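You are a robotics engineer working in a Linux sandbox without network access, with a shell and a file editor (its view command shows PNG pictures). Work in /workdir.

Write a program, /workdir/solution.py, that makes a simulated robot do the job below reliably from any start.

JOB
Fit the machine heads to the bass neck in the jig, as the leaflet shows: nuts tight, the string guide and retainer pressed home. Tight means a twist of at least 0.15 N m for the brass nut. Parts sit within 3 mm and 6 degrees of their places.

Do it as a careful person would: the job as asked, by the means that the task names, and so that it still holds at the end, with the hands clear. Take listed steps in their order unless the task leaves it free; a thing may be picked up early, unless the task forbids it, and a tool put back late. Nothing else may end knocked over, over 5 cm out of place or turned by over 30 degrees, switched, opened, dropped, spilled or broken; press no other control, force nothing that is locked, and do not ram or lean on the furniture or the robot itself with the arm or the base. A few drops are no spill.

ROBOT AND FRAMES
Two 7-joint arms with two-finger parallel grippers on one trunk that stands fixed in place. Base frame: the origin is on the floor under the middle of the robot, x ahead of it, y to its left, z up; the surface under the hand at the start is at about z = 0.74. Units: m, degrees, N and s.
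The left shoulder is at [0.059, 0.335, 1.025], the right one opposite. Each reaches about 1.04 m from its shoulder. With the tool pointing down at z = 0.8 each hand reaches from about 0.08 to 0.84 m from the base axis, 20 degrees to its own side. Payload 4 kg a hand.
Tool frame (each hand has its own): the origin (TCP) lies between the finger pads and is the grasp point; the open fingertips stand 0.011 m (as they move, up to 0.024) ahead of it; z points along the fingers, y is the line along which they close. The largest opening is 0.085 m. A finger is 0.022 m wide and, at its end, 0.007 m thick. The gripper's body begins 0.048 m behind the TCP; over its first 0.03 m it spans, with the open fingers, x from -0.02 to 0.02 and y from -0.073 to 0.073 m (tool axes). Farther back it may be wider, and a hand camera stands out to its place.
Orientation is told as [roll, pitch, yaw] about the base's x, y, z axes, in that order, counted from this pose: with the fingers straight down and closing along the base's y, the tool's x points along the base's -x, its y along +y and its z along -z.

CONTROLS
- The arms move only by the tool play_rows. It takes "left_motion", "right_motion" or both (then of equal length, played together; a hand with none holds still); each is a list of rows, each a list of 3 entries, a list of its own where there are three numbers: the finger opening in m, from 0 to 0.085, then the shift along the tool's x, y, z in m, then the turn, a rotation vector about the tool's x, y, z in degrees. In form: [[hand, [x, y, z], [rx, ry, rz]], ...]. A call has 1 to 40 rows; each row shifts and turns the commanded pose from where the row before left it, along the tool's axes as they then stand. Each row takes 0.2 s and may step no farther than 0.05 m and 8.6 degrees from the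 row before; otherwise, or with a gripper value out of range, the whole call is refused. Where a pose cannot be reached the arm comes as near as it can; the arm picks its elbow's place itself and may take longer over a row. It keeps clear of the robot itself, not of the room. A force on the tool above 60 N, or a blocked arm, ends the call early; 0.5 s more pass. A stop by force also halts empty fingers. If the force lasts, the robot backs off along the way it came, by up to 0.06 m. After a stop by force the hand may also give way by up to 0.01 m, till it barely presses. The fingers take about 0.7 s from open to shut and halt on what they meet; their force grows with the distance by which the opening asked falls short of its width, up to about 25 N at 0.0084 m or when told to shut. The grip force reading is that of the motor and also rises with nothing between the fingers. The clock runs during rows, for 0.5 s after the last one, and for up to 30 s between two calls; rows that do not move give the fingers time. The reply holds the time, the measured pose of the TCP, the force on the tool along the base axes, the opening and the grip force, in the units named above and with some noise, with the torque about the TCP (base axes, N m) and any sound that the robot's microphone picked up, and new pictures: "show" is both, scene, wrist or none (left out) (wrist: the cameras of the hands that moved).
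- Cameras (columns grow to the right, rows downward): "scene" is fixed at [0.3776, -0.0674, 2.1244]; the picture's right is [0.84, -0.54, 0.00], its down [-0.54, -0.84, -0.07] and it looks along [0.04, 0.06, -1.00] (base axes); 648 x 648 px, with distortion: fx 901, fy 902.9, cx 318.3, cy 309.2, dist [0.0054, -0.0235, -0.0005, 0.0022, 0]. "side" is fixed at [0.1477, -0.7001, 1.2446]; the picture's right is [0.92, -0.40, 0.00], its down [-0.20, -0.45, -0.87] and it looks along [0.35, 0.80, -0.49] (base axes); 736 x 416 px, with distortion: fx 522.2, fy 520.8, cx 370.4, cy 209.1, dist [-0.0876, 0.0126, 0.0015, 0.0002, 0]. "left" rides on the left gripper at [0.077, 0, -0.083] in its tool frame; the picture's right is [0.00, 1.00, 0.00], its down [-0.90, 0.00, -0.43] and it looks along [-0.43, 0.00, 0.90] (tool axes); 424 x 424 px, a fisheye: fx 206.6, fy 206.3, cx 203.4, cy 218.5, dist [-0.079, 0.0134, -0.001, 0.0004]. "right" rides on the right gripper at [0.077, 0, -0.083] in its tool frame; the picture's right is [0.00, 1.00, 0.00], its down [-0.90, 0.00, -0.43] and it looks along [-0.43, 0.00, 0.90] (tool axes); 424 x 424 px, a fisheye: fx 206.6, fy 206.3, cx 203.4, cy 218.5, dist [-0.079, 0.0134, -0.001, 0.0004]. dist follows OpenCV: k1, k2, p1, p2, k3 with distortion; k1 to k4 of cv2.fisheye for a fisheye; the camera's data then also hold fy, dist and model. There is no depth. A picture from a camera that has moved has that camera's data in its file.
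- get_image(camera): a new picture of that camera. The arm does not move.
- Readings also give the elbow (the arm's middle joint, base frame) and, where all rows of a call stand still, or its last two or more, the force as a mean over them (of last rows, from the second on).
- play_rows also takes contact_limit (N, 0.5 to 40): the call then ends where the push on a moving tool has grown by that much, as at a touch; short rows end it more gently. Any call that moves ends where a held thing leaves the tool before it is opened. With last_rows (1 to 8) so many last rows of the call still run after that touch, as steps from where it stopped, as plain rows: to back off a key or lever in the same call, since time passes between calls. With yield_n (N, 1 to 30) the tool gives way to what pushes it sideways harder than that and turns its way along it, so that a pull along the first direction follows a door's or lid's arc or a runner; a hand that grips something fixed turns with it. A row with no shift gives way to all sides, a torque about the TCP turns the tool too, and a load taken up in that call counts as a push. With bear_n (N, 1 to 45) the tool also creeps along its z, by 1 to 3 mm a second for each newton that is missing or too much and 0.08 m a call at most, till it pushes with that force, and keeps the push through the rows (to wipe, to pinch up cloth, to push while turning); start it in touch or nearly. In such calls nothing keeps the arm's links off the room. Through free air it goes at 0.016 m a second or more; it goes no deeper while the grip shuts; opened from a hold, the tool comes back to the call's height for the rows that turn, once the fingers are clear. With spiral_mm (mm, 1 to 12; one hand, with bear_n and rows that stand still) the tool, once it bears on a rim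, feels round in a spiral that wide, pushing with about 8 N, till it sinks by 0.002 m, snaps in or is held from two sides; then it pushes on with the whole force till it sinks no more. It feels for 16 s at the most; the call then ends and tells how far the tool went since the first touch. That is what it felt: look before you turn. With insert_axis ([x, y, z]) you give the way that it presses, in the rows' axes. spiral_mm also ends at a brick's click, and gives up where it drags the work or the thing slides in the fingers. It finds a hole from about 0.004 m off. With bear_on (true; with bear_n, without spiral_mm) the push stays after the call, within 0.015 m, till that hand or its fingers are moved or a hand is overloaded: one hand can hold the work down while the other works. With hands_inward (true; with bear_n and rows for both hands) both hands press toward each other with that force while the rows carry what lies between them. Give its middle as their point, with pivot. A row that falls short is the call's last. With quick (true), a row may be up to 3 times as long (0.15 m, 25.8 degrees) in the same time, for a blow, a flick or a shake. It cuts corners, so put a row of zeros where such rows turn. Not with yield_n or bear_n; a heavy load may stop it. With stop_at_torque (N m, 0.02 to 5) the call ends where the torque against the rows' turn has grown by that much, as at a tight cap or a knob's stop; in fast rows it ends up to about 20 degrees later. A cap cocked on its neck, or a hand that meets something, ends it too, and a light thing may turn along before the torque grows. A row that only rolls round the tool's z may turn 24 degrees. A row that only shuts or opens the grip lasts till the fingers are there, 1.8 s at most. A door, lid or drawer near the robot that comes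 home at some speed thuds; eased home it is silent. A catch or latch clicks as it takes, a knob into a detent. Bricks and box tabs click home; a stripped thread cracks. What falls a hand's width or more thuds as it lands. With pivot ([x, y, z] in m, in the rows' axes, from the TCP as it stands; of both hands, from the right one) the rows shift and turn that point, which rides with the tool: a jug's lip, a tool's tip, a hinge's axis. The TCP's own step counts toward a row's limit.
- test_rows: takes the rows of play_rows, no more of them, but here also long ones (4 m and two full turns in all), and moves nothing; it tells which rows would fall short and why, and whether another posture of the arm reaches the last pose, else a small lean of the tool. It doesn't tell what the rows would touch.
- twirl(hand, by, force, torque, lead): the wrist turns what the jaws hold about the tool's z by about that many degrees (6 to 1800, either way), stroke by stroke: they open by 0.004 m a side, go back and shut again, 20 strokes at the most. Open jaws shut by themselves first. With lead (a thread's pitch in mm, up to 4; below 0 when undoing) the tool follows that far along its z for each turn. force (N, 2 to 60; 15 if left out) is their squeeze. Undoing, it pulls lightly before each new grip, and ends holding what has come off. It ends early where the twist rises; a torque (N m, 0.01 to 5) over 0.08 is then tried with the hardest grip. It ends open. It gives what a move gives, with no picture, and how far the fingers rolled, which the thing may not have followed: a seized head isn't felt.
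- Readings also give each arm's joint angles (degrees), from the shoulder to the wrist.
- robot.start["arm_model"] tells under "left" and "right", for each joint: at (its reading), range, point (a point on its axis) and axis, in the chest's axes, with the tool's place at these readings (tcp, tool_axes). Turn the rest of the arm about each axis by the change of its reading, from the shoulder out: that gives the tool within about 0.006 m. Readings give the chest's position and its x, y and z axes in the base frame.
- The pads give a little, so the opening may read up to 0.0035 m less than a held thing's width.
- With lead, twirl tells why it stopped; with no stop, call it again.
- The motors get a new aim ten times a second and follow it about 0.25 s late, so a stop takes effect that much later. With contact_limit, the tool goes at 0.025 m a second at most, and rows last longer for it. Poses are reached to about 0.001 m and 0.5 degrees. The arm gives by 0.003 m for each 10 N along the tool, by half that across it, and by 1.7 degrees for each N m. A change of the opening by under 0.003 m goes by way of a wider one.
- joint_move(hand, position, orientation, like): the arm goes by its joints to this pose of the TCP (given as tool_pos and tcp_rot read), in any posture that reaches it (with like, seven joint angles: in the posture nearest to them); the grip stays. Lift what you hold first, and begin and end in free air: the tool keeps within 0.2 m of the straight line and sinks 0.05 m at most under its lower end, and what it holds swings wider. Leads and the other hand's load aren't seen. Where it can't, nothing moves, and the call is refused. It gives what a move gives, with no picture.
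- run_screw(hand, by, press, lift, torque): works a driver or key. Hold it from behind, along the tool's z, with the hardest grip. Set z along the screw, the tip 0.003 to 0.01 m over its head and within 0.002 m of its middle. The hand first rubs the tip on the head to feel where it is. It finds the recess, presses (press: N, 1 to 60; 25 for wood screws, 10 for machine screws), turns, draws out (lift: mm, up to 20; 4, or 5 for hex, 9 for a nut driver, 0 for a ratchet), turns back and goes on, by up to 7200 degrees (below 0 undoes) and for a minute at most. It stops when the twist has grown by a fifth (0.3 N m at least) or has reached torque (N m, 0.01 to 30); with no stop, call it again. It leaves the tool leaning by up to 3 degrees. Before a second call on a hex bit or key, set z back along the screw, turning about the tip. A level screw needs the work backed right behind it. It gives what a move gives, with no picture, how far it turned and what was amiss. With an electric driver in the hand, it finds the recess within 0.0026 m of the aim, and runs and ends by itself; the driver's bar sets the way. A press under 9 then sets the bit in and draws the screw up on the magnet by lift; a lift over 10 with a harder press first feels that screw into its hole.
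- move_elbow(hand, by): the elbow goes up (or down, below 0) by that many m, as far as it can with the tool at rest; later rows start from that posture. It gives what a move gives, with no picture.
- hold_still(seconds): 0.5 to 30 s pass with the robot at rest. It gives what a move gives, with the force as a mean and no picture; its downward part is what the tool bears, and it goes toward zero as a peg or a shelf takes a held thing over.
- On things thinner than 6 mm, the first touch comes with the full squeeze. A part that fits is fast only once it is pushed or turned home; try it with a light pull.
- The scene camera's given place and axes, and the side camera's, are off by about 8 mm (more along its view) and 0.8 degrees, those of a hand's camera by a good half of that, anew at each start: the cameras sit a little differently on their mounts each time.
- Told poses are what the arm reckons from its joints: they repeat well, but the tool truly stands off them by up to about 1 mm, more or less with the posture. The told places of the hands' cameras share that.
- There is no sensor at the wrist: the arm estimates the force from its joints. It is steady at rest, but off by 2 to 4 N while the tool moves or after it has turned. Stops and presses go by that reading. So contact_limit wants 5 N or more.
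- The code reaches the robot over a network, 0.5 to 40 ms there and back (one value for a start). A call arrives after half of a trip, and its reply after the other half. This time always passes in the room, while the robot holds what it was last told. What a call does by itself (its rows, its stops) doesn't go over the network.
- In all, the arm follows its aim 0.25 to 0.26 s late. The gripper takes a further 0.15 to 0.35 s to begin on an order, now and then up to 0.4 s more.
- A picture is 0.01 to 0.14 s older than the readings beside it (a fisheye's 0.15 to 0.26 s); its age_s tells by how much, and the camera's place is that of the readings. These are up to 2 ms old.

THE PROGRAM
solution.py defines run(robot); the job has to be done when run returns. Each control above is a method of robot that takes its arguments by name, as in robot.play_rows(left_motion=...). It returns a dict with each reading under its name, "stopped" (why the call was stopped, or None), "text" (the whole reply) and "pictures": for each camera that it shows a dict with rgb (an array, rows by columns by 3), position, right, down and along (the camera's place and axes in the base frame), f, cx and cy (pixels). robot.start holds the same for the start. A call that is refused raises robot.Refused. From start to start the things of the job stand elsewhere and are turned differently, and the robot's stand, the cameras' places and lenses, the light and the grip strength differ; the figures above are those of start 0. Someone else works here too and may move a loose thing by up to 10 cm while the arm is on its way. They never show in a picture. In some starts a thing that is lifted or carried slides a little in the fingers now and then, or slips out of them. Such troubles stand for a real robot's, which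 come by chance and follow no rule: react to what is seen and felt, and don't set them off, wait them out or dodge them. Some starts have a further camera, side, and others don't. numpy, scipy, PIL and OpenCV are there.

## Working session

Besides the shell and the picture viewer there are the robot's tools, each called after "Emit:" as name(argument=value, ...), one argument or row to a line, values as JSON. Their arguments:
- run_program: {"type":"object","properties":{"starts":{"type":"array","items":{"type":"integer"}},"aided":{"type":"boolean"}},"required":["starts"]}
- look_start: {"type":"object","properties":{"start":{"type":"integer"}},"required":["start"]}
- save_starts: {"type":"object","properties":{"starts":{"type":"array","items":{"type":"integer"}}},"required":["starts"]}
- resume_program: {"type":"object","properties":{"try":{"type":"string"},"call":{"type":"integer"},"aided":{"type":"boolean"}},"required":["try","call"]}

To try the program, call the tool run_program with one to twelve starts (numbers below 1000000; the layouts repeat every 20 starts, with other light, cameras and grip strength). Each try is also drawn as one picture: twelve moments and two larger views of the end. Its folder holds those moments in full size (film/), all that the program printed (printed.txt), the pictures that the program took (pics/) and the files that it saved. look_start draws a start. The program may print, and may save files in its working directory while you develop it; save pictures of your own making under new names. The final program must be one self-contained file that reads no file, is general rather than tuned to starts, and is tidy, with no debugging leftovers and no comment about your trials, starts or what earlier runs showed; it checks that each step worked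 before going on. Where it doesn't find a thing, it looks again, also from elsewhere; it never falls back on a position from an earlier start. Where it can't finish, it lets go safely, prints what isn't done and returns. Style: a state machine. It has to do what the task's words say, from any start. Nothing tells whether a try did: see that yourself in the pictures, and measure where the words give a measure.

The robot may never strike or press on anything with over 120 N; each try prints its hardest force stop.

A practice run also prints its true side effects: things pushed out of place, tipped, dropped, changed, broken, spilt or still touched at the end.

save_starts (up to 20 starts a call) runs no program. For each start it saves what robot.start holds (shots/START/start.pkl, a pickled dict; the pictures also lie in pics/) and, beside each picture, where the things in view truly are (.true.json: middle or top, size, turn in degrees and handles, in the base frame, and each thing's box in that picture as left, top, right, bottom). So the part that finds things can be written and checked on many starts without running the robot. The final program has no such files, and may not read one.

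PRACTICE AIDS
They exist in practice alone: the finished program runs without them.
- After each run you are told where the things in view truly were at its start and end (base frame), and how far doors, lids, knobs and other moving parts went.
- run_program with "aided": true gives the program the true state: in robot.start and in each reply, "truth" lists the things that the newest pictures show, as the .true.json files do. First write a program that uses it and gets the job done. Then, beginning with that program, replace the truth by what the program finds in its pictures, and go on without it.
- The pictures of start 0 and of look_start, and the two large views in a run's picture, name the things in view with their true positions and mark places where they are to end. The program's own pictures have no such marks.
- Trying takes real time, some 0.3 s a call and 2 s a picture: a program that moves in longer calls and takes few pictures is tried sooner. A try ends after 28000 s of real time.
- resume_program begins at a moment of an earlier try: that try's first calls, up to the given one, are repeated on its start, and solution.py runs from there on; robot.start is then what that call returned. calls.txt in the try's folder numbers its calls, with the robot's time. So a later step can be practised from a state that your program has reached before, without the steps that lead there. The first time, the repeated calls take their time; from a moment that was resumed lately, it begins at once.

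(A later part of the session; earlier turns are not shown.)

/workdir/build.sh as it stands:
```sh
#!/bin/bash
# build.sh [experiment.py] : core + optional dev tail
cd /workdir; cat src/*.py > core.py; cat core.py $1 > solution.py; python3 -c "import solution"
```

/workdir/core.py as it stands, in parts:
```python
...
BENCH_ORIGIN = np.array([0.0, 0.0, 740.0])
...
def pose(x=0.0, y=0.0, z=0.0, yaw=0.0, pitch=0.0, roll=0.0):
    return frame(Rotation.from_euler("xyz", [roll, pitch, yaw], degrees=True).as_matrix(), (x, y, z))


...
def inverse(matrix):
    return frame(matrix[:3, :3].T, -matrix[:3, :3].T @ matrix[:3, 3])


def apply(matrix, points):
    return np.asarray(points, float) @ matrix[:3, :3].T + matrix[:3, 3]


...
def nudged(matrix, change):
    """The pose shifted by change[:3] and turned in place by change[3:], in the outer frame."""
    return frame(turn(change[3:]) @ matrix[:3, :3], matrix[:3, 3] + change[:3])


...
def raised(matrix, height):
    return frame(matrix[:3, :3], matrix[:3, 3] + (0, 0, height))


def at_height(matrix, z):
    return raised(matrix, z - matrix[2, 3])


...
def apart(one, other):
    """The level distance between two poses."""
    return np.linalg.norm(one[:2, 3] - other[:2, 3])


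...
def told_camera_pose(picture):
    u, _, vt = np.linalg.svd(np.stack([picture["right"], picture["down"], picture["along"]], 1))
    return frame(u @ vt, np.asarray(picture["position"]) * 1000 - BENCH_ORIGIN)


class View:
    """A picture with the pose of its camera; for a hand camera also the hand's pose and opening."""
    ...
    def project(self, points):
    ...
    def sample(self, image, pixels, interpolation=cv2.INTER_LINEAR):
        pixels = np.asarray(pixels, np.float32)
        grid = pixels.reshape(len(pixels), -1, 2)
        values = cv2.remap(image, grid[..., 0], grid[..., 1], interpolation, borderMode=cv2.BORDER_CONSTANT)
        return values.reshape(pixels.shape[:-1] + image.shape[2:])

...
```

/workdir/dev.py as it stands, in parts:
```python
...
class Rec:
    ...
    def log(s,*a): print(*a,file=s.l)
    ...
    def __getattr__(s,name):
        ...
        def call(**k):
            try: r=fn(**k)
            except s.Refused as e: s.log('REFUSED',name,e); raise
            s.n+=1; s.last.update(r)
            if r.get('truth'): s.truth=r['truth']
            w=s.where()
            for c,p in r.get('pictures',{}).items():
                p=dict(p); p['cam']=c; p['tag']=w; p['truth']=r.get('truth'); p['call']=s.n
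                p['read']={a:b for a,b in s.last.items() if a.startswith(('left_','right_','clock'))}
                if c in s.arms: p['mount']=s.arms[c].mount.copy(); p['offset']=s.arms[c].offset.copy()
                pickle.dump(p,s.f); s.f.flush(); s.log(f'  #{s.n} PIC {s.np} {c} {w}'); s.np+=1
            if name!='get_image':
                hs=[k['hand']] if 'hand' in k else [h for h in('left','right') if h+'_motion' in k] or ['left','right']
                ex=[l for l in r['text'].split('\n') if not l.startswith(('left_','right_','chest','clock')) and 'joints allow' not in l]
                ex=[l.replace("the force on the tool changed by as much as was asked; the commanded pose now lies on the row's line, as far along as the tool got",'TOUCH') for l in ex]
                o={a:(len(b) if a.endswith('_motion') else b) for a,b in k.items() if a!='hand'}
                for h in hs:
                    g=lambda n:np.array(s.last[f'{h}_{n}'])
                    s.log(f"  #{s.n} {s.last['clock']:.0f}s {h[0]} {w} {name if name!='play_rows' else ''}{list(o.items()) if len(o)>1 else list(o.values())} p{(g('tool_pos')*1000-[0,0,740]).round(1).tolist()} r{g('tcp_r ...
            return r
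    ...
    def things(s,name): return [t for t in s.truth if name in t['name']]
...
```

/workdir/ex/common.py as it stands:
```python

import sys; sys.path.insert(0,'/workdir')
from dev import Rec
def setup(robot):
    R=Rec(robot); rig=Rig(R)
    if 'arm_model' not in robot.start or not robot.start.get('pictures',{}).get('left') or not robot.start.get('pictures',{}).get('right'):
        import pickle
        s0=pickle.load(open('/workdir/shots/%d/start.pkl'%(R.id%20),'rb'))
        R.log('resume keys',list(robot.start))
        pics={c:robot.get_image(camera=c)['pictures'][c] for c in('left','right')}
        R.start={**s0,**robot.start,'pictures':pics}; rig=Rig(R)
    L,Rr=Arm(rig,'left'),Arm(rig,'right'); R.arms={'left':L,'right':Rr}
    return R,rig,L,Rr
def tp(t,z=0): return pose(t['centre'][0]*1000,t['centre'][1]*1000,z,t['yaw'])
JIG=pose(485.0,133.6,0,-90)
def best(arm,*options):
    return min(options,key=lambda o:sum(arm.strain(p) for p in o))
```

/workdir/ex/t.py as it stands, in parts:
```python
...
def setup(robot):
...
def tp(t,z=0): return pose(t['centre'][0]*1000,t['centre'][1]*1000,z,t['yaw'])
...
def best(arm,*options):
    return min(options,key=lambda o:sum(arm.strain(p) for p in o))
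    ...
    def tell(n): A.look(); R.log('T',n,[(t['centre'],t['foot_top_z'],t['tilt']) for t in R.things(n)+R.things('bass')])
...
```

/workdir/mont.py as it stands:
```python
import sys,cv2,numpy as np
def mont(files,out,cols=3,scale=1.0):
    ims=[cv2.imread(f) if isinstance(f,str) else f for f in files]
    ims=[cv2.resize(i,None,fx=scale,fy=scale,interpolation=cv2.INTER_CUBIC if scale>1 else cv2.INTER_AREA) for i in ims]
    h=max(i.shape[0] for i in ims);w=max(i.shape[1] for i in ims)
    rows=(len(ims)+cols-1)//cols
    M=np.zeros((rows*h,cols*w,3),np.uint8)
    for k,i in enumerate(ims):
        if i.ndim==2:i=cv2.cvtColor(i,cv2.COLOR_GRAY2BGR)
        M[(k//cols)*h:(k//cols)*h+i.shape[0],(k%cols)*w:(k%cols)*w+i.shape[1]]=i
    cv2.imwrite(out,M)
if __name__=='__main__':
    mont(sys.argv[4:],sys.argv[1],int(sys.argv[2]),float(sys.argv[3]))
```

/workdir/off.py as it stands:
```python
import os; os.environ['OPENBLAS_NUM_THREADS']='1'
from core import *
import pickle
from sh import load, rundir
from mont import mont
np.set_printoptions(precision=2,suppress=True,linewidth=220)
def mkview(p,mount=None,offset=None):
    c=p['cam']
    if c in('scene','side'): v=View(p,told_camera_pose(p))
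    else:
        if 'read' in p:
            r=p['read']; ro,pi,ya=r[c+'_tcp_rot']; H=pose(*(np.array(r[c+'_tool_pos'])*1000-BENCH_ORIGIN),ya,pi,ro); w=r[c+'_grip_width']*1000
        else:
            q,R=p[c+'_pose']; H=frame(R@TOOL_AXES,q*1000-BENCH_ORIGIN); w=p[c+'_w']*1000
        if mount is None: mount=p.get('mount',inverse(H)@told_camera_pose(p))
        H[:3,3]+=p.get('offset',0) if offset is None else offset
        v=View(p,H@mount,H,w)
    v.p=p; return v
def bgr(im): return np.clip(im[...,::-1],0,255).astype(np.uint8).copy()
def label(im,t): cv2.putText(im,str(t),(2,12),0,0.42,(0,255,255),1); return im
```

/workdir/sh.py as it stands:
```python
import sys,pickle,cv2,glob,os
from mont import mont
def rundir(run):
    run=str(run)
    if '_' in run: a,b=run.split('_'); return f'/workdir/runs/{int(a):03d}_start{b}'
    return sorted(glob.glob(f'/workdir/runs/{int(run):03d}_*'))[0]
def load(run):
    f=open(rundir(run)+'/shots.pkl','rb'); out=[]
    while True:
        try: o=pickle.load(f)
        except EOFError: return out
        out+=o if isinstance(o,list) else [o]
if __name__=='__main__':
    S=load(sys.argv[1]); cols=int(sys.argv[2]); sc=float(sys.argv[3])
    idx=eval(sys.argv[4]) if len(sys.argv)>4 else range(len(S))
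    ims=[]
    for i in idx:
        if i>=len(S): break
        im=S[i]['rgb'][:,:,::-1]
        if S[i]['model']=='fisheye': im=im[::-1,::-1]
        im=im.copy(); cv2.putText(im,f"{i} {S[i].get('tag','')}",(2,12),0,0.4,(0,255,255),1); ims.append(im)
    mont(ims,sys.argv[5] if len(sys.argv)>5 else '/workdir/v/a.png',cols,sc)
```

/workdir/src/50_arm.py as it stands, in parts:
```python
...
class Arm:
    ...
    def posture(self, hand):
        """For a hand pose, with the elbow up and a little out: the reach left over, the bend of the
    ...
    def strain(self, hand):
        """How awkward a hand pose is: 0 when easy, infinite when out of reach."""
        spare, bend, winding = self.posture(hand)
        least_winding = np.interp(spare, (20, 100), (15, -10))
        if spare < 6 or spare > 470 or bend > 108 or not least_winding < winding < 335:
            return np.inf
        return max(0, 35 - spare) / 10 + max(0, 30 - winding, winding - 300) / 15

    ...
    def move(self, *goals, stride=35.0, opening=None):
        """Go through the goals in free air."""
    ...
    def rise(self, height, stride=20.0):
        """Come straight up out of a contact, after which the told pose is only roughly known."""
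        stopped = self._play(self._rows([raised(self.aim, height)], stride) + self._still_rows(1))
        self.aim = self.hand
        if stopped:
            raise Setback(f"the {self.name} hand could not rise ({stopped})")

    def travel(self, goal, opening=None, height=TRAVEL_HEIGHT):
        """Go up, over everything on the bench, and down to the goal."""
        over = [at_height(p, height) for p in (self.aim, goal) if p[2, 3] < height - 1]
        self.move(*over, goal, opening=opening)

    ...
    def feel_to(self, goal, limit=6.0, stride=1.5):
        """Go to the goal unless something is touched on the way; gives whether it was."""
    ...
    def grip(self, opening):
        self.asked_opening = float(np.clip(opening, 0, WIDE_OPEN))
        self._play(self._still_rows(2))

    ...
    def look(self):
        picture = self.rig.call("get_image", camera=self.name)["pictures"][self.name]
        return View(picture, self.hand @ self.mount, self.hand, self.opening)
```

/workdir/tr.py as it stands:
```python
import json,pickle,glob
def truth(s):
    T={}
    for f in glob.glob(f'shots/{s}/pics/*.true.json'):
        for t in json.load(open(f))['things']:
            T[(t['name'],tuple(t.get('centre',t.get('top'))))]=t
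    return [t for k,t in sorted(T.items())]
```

```bash
cd /workdir; grep -v PIC runs/012_start20/log.txt | tail -n +2 | grep -vE " roll |move | grip |rise" | sed 's/r\[.*F\[/F[/' | cut -c1-260; grep -i -E "crack|sound|click" runs/012_start20/log.txt | cut -c1-60
```

```text
  #2 529s r  move_elbow[0.3] p[485.2, 35.6, 98.6] F[-0.7, -1.1, -1.2] M[0.23, -0.09, -0.09] w15.8/0.1 q[32, 46, -15, 78, 13, 57, 130] right hand out of reach, approached as far as the arm can: row 1
T guide [([0.485, 0.036, 0.794], [0.788, 0.799], 0), ([0.485, -0.045, 0.78], [0.768, 0.793], 0)]
  #6 534s r feel_to [('right_motion', 12), ('contact_limit', 6.0)] p[486.0, 34.6, 81.6] F[0.0, -0.5, 1.0] M[0.13, 0.04, 0.08] w0.0/13.1 q[32, 48, -15, 79, 13, 55, 130] heard: snap stopped in row 10 (right hand): TOUCH
touch True [ 0.6 -0.5  7.2 -0.1  0.   0. ]
T guide [([0.485, 0.035, 0.792], [0.787, 0.798], 0), ([0.485, -0.045, 0.78], [0.768, 0.793], 0)]
  #8 536s r press [('right_motion', 6), ('bear_n', 8)] p[486.1, 34.8, 81.4] F[-2.1, -2.2, 7.7] M[0.17, 0.06, 0.14] w0.0/13.4 q[32, 48, -15, 79, 14, 55, 130]
T guide [([0.485, 0.035, 0.792], [0.787, 0.798], 0), ([0.485, -0.045, 0.78], [0.768, 0.793], 0)]
  #10 538s r press [('right_motion', 6), ('bear_n', 14)] p[486.0, 34.9, 81.2] F[-3.5, -4.2, 14.2] M[0.19, 0.14, 0.15] w0.0/13.1 q[32, 48, -15, 79, 14, 55, 130]
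T guide [([0.485, 0.035, 0.792], [0.787, 0.798], 0), ([0.485, -0.045, 0.78], [0.768, 0.793], 0)]
  #12 540s r press [('right_motion', 6), ('bear_n', 22)] p[486.1, 35.0, 81.1] F[-5.3, -6.3, 22.0] M[0.04, 0.27, 0.16] w0.0/13.2 q[32, 48, -15, 79, 14, 55, 130]
T guide [([0.485, 0.035, 0.792], [0.787, 0.798], 0), ([0.485, -0.045, 0.78], [0.768, 0.793], 0)]
  #14 541s r press [('right_motion', 6), ('bear_n', 35)] p[485.9, 35.0, 81.0] F[-9.2, -8.8, 35.0] M[0.02, 0.39, 0.03] w0.0/13.3 q[32, 48, -15, 79, 14, 55, 130]
T guide [([0.486, 0.036, 0.792], [0.787, 0.798], 0), ([0.485, -0.045, 0.78], [0.768, 0.793], 0)]
T guide [([0.485, 0.035, 0.792], [0.787, 0.798], 0), ([0.485, -0.045, 0.78], [0.768, 0.793], 0)]
T retainer [([0.426, -0.067, 0.771], [0.761, 0.781], 0), ([0.485, -0.045, 0.78], [0.768, 0.793], 0)]
T retainer [([0.485, 0.064, 0.797], [0.787, 0.807], 0), ([0.485, -0.045, 0.78], [0.768, 0.793], 0)]
  #39 564s r feel_to [('right_motion', 14), ('contact_limit', 6.0)] p[485.4, 63.9, 76.9] F[0.0, -0.5, 2.9] M[0.04, -0.04, 0.1] w16.8/17.8 q[35, 50, -16, 74, 14, 58, 128] stopped in row 8 (right hand): TOUCH
touch True [ 0.   0.3  9.7 -0.1  0.   0. ]
T retainer [([0.485, 0.064, 0.791], [0.781, 0.801], 0), ([0.485, -0.045, 0.78], [0.768, 0.793], 0)]
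T retainer [([0.485, 0.064, 0.791], [0.781, 0.801], 0), ([0.485, -0.045, 0.78], [0.768, 0.793], 0)]
  #45 571s r feel_to [('right_motion', 26), ('contact_limit', 6.0)] p[485.7, 63.8, 85.1] F[-0.7, -0.7, 3.1] M[0.11, -0.11, 0.16] w0.0/18.6 q[34, 50, -16, 74, 14, 58, 127] stopped in row 14 (right hand): TOUCH
touch True [ 0.3  0.2 17.9  0.   0.   0. ]
T retainer [([0.485, 0.064, 0.791], [0.781, 0.801], 0), ([0.485, -0.045, 0.78], [0.768, 0.793], 0)]
  #47 573s r press [('right_motion', 6), ('bear_n', 8)] p[485.6, 64.0, 84.7] F[-1.3, -1.1, 8.1] M[0.06, -0.09, 0.21] w0.0/13.0 q[34, 50, -16, 74, 14, 58, 127]
T retainer [([0.485, 0.064, 0.791], [0.781, 0.801], 1), ([0.485, -0.045, 0.78], [0.768, 0.793], 0)]
  #49 575s r press [('right_motion', 6), ('bear_n', 14)] p[485.9, 64.0, 82.5] F[-3.0, -2.4, 14.1] M[0.08, -0.06, 0.1] w0.0/13.6 q[34, 50, -16, 74, 15, 58, 127]
T retainer [([0.486, 0.064, 0.789], [0.778, 0.799], 2), ([0.485, -0.045, 0.78], [0.768, 0.793], 0)]
  #51 576s r press [('right_motion', 6), ('bear_n', 22)] p[485.5, 63.9, 78.7] F[-4.6, -5.0, 21.9] M[-0.14, 0.07, 0.14] w0.0/13.5 q[34, 50, -16, 74, 15, 57, 127] heard: snap
T retainer [([0.486, 0.064, 0.785], [0.774, 0.795], 2), ([0.485, -0.045, 0.78], [0.768, 0.793], 0)]
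  #53 578s r press [('right_motion', 6), ('bear_n', 35)] p[485.6, 64.2, 78.5] F[-8.8, -7.8, 34.8] M[-0.27, 0.1, 0.25] w0.0/12.9 q[34, 50, -16, 74, 15, 57, 127]
T retainer [([0.486, 0.064, 0.785], [0.774, 0.795], 3), ([0.485, -0.045, 0.78], [0.768, 0.793], 0)]
T retainer [([0.486, 0.064, 0.785], [0.775, 0.795], 0), ([0.485, -0.045, 0.78], [0.768, 0.793], 0)]
STEP low 7.0 [(-33.0, 20.8), (-71.0, 21.1), (-83.0, 24.1), (-90.0, 21.5)]
STEP high -30.0 [(-51.0, 23.8), (-52.0, 21.1), (-53.0, 24.1), (-53.0, 23.8)]
STEP fast 16.0 [(-24.0, 21.1), (-59.0, 22.1), (-70.0, 24.1), (-73.0, 22.8)]
STEP bear -56.0 [(-82.0, 23.1), (-82.0, 22.1), (-85.0, 24.1), (-86.0, 22.8)]
STEP mid -74.0 [(-76.0, 24.1), (-76.0, 23.8), (-76.0, 21.1), (-77.0, 24.1)]
```

```bash
cd /workdir; df -h . | tail -1; du -sh runs; ls runs/012_start20/pics | head -4; python3 - <<'E'
from tr import truth
import numpy as np, collections, pickle
names=collections.defaultdict(list)
for s in range(20):
    for t in truth(s): names[t['name']].append(t)
for n,L in names.items():
    c=np.array([t.get('centre',t.get('top')) for t in L])*1000
    print(n,len(L),c.min(0).astype(int),c.max(0).astype(int),L[0].get('size'),min(t.get('yaw',0) for t in L),max(t.get('yaw',0) for t in L))
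P=[pickle.load(open(f'shots/{s}/start.pkl','rb')) for s in range(20)]
for h in('left','right'):
    a=np.array([p[h+'_tool_pos']+p[h+'_tcp_rot'] for p in P]); print(a.min(0),a.max(0))
print(P[0]['arm_model']['left']['range'])
E
python3 mont.py v/a.png 5 0.48 $(for s in $(seq 0 19); do echo shots/$s/pics/000_scene.png; done)
```

```text
/dev/vda        252G  1.8G   80G   3% /
339M	runs
487_left.json
487_left.png
488_right.json
488_right.png
bass neck 20 [ 254 -262  774] [421 -58 774] [0.498, 0.084, 0.025] -103.0 -85.0
black string retainer 20 [ 378 -409  750] [588  34 750] [0.017, 0.017, 0.02] -178.0 177.0
brass nut 80 [ 227 -472  744] [736 268 756] [0.021, 0.024, 0.008] -168.0 175.0
cork neck cradle 4 [ 348 -261  751] [421 -63 751] [0.33, 0.06, 0.022] -92.0 -87.0
machine head 80 [277 -29 770] [764 409 770] [0.029, 0.072, 0.06] -180.0 174.0
washer 80 [ 534 -341  758] [706   3 758] [0.025, 0.024, 0.002] -95.0 -86.0
white string guide 20 [301  19 745] [782 352 745] [0.005, 0.044, 0.01] -165.0 176.0
green parts board 10 [ 514 -300  748] [ 624 -116  748] [0.28, 0.08, 0.017] -95.0 -86.0
red patch plug 4 [460 412 747] [510 462 747] [0.014, 0.014, 0.07] -90.0 -90.0
neck leaflet 2 [ 691 -176  873] [693 -25 873] [0.42, 0.193, 0.265] -90.0 -90.0
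[ 0.4268  0.0512  0.9888 -0.1    -0.1     0.    ] [0.541  0.2663 1.0876 0.1    0.1    0.2   ]
[ 0.4261 -0.5841  0.9861 -0.1    -0.2    -0.1   ] [ 0.5465 -0.1063  1.092   0.1     0.      0.1   ]
[[-175.0, 175.0], [-126.0, 126.0], [-175.0, 175.0], [2.0, 145.0], [-175.0, 175.0], [-117.0, 117.0], [-175.0, 175.0]]
```

View /workdir/v/a.png

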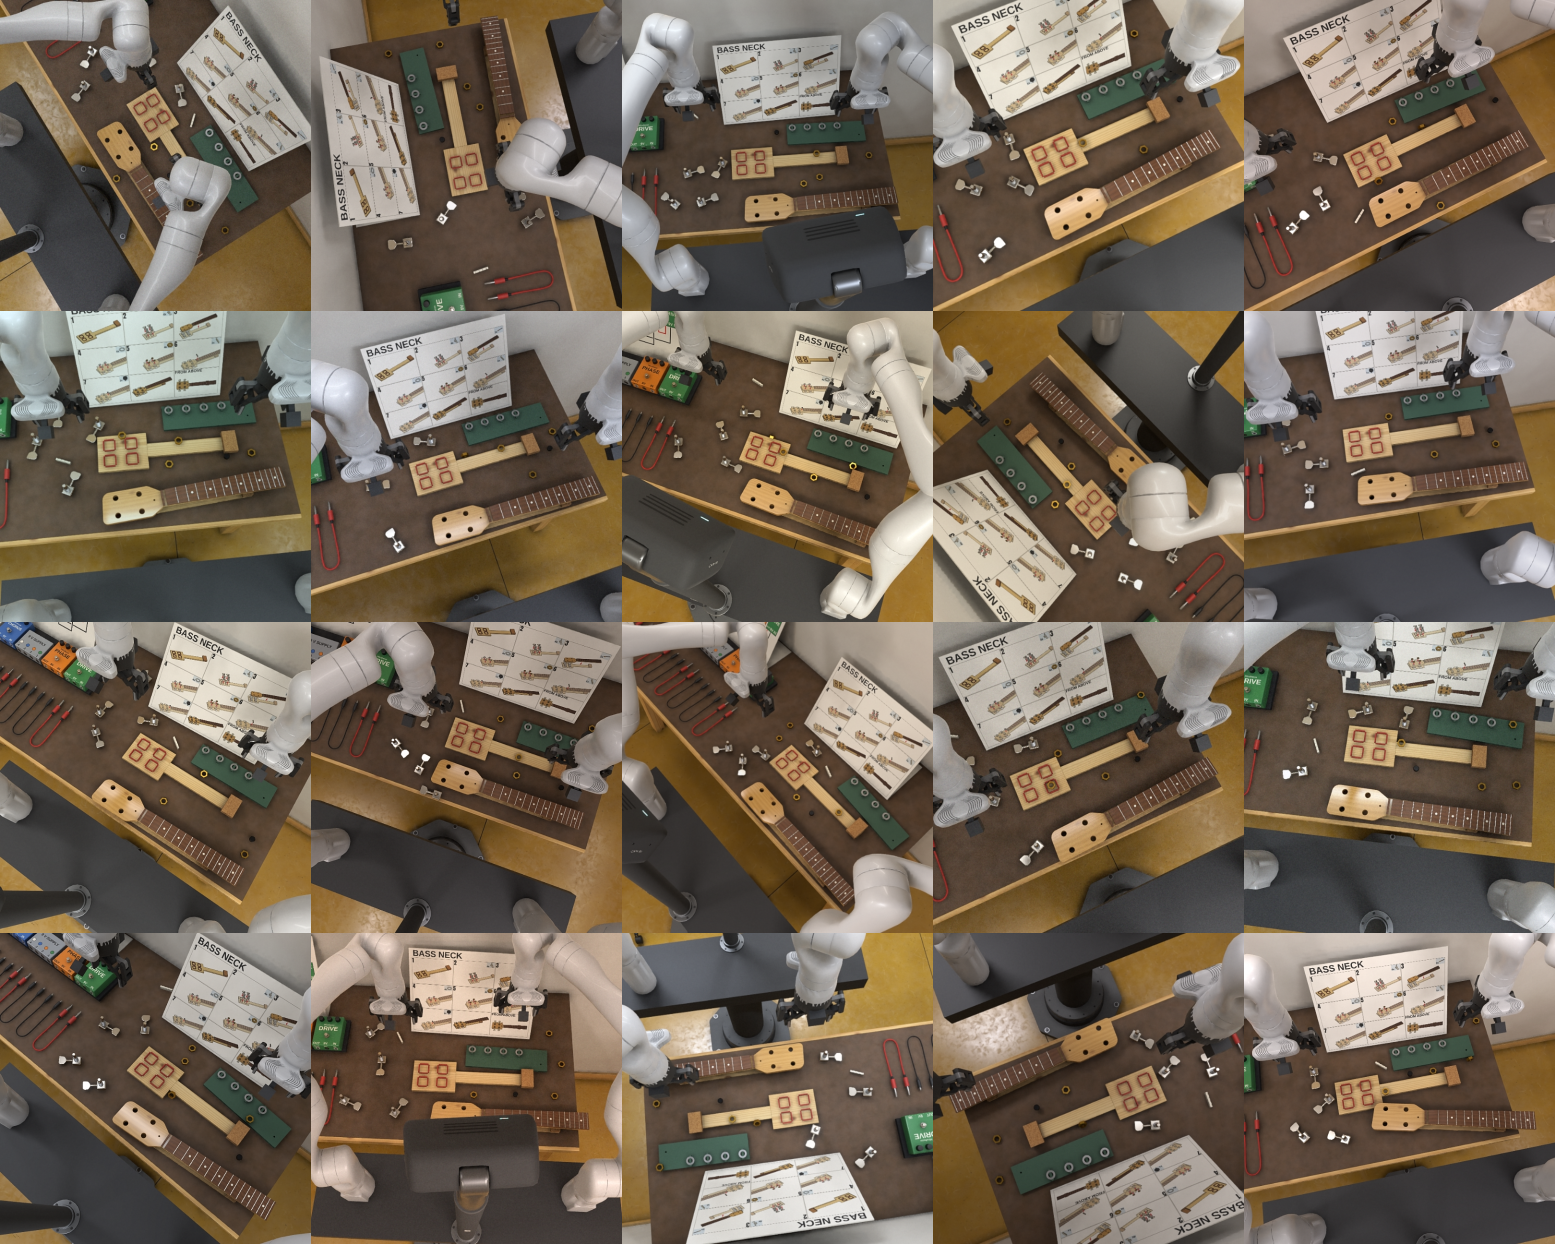

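```bash
cd /workdir; python3 - <<'E'
from off import *
import json
out={}
for s in range(20):
    p=pickle.load(open(f'shots/{s}/start.pkl','rb'))['pictures']['scene']; v=View(p,told_camera_pose(p))
    X,Y=np.meshgrid(np.arange(300,700,2.),np.arange(-200,300,2.),indexing='ij')
    im=v.sample(v.rgb,v.project(np.stack([X,Y,0*X+14],-1)))+1
    red=(im[...,0]/im[...,1]>1.6)*1.0; wood=((im[...,0]>130)&(im[...,2]/im[...,0]<.8)&(im[...,0]/im[...,1]<1.35))*1.0
    T=np.zeros((55,73),np.float32)
    for a in(-12,12):
        for b in(-16,16): cv2.rectangle(T,(36+b-8,27+a-8),(36+b+8,27+a+8),1,2)
    sc=cv2.filter2D(red,-1,T/T.sum())+0.3*cv2.blur(wood,(73,55))
    i=np.unravel_index(sc.argmax(),sc.shape); out[s]=(X[i],Y[i])
print({k:(int(a),int(b)) for k,(a,b) in out.items()}); pickle.dump(out,open('v/jigs.pkl','wb'))
E
python3 - <<'E'
s=open('/workdir/tr.py').read().replace("f'shots/","f'/workdir/shots/"); open('/workdir/tr.py','w').write(s)
s=open('/workdir/dev.py').read().replace("pickle.dump(p,s.f)","p['rgb']=cv2.imencode('.png',p['rgb'],[cv2.IMWRITE_PNG_COMPRESSION,1])[1]; pickle.dump(p,s.f)"); open('/workdir/dev.py','w').write(s)
s=open('/workdir/sh.py').read().replace("        out+=o","        if isinstance(o,dict) and 'rgb' in o and o['rgb'].ndim<3: o['rgb']=cv2.imdecode(o['rgb'],1)\n        out+=o"); open('/workdir/sh.py','w').write(s)
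E
cat > ex/e13.py <<'E'
def vp(t,h,yaw,pitch=0,ahead=0): return pose(*t,yaw,pitch)@pose(77-ahead,0,h-83)
def run(robot):
    R,rig,L,Rr=setup(robot)
    import pickle; from tr import truth
    T=truth(R.id%20); jx,jy=pickle.load(open('/workdir/v/jigs.pkl','rb'))[R.id%20]
    def shot(A,H,tag,**k):
        if not np.isfinite(A.strain(H)): R.log('SKIP',tag,A.posture(H)); return
        try: A.travel(H,**k)
        except Setback as e: R.log('SETBACK',e)
        R.where=lambda:tag; A.look(); del R.where
    def ease(A,x,y): return np.degrees(np.arctan2(y-A.shoulder[1],x-A.shoulder[0]))+A.side*45
    def close(A,t):
        c=np.array(t['centre'])*1000-BENCH_ORIGIN; y=ease(A,*c[:2]); tag=t['name'].split()[-1]+' %d %d'%(c[0],c[1])
        if c[0]>jx+70: y=A.side*(20 if A.side<0 else 10)+min(0,y-A.side*45)*(A.side<0)+max(0,y-A.side*45)*(A.side>0)
        shot(A,pose(c[0],c[1],112,y)@pose(0),tag,opening=40,height=112); shot(A,pose(c[0],c[1],112,y,-12*(c[0]>jx+100))@pose(65 if c[0]<jx+100 else 40),tag,height=112)
    L.move(at_height(L.aim,310),pose(400,450,280,30))
    Rr.move(at_height(Rr.aim,310))
    for y in(-300,-100,90): shot(Rr,pose(480,y,310,-10,-8),'over')
    for A in(Rr,L):
        s=A.side
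        for x,y in((310,330),(470,330),(jx+170,330),(jx+170,110),(470,110),(310,110)):
            shot(A,vp((x,s*y,0),250,s*12 if y>200 else 0,-25 if x>500 else -8),'survey')
        for k,(yaw,h) in enumerate(((0,190),(90,165),(170,200))): shot(A,vp((jx,jy,12),h+15,s*yaw,0,25),'calib',height=0)
        for t in T:
            if any(n in t['name'] for n in('nut','guide','retainer','machine')) and (t['centre'][1]>0.0)==(s>0): close(A,t)
        if s<0:
            close(A,[t for t in T if t['name']=='washer'][1])
            N=tp([t for t in T if 'bass' in t['name']][0])
            shot(A,N@pose(-100,0,135),'neck',opening=72); shot(A,N@pose(10,0,115),'neck',height=0)
            A.travel(pose(400,-450,280,-30))
    A=L
    for t in sorted([t for t in T if 'machine' in t['name']],key=lambda t:t['centre'][0])[:3]:
        h=tp(t)@pose(yaw=-90)@pose(-22)
        try:
            a,=best(A,*[(h@pose(z=28.5,yaw=y),) for y in(0,180)])
            shot(A,raised(a,80),'pre',opening=44,height=112)
            t=min(R.things('machine'),key=lambda t:apart(tp(t),h)); h2=tp(t)@pose(yaw=-90)@pose(-22)
            if apart(h,h2)>3: R.log('MOVED',apart(h,h2)); continue
            A.move(raised(a,14))
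            if A.feel_to(a,stride=4): A.rise(80); continue
            A.grip(19)
            for i,H in enumerate((a,raised(a,25),raised(a,90),nudged(a,np.array([50,60,90,0,0,0])),raised(a,20))):
                if i: A.move(*([raised(a,90)] if i==4 else []),H)
                if i in(0,1,4):
                    R.where=lambda:'held'; A.look(); del R.where
                    t=min(R.things('machine'),key=lambda t:apart(tp(t),A.hand)); R.log('INHAND',i,apply(inverse(A.hand),np.array(t['centre'])*1000-BENCH_ORIGIN).round(1),t['tilt'],A.opening)
            A.feel_to(raised(a,-2),stride=4); A.grip(44); A.rise(80)
        except Setback as e:
            R.log('SETBACK',e); A.grip(50); shot(A,at_height(A.aim,140)@pose(40),'lost'); shot(A,at_height(A.aim,120)@pose(-40),'lost'); R.tell('machine')
E
cat ex/common.py ex/e13.py > ex/t.py; ./build.sh ex/t.py
```

```text
{0: (490, 116), 1: (526, -28), 2: (420, 128), 3: (496, 94), 4: (448, 42), 5: (476, 142), 6: (578, 28), 7: (442, 56), 8: (474, 92), 9: (486, -8), 10: (442, 96), 11: (534, 22), 12: (528, 134), 13: (532, 152), 14: (434, 88), 15: (430, 76), 16: (420, 142), 17: (594, 134), 18: (580, -12), 19: (414, 138)}
```

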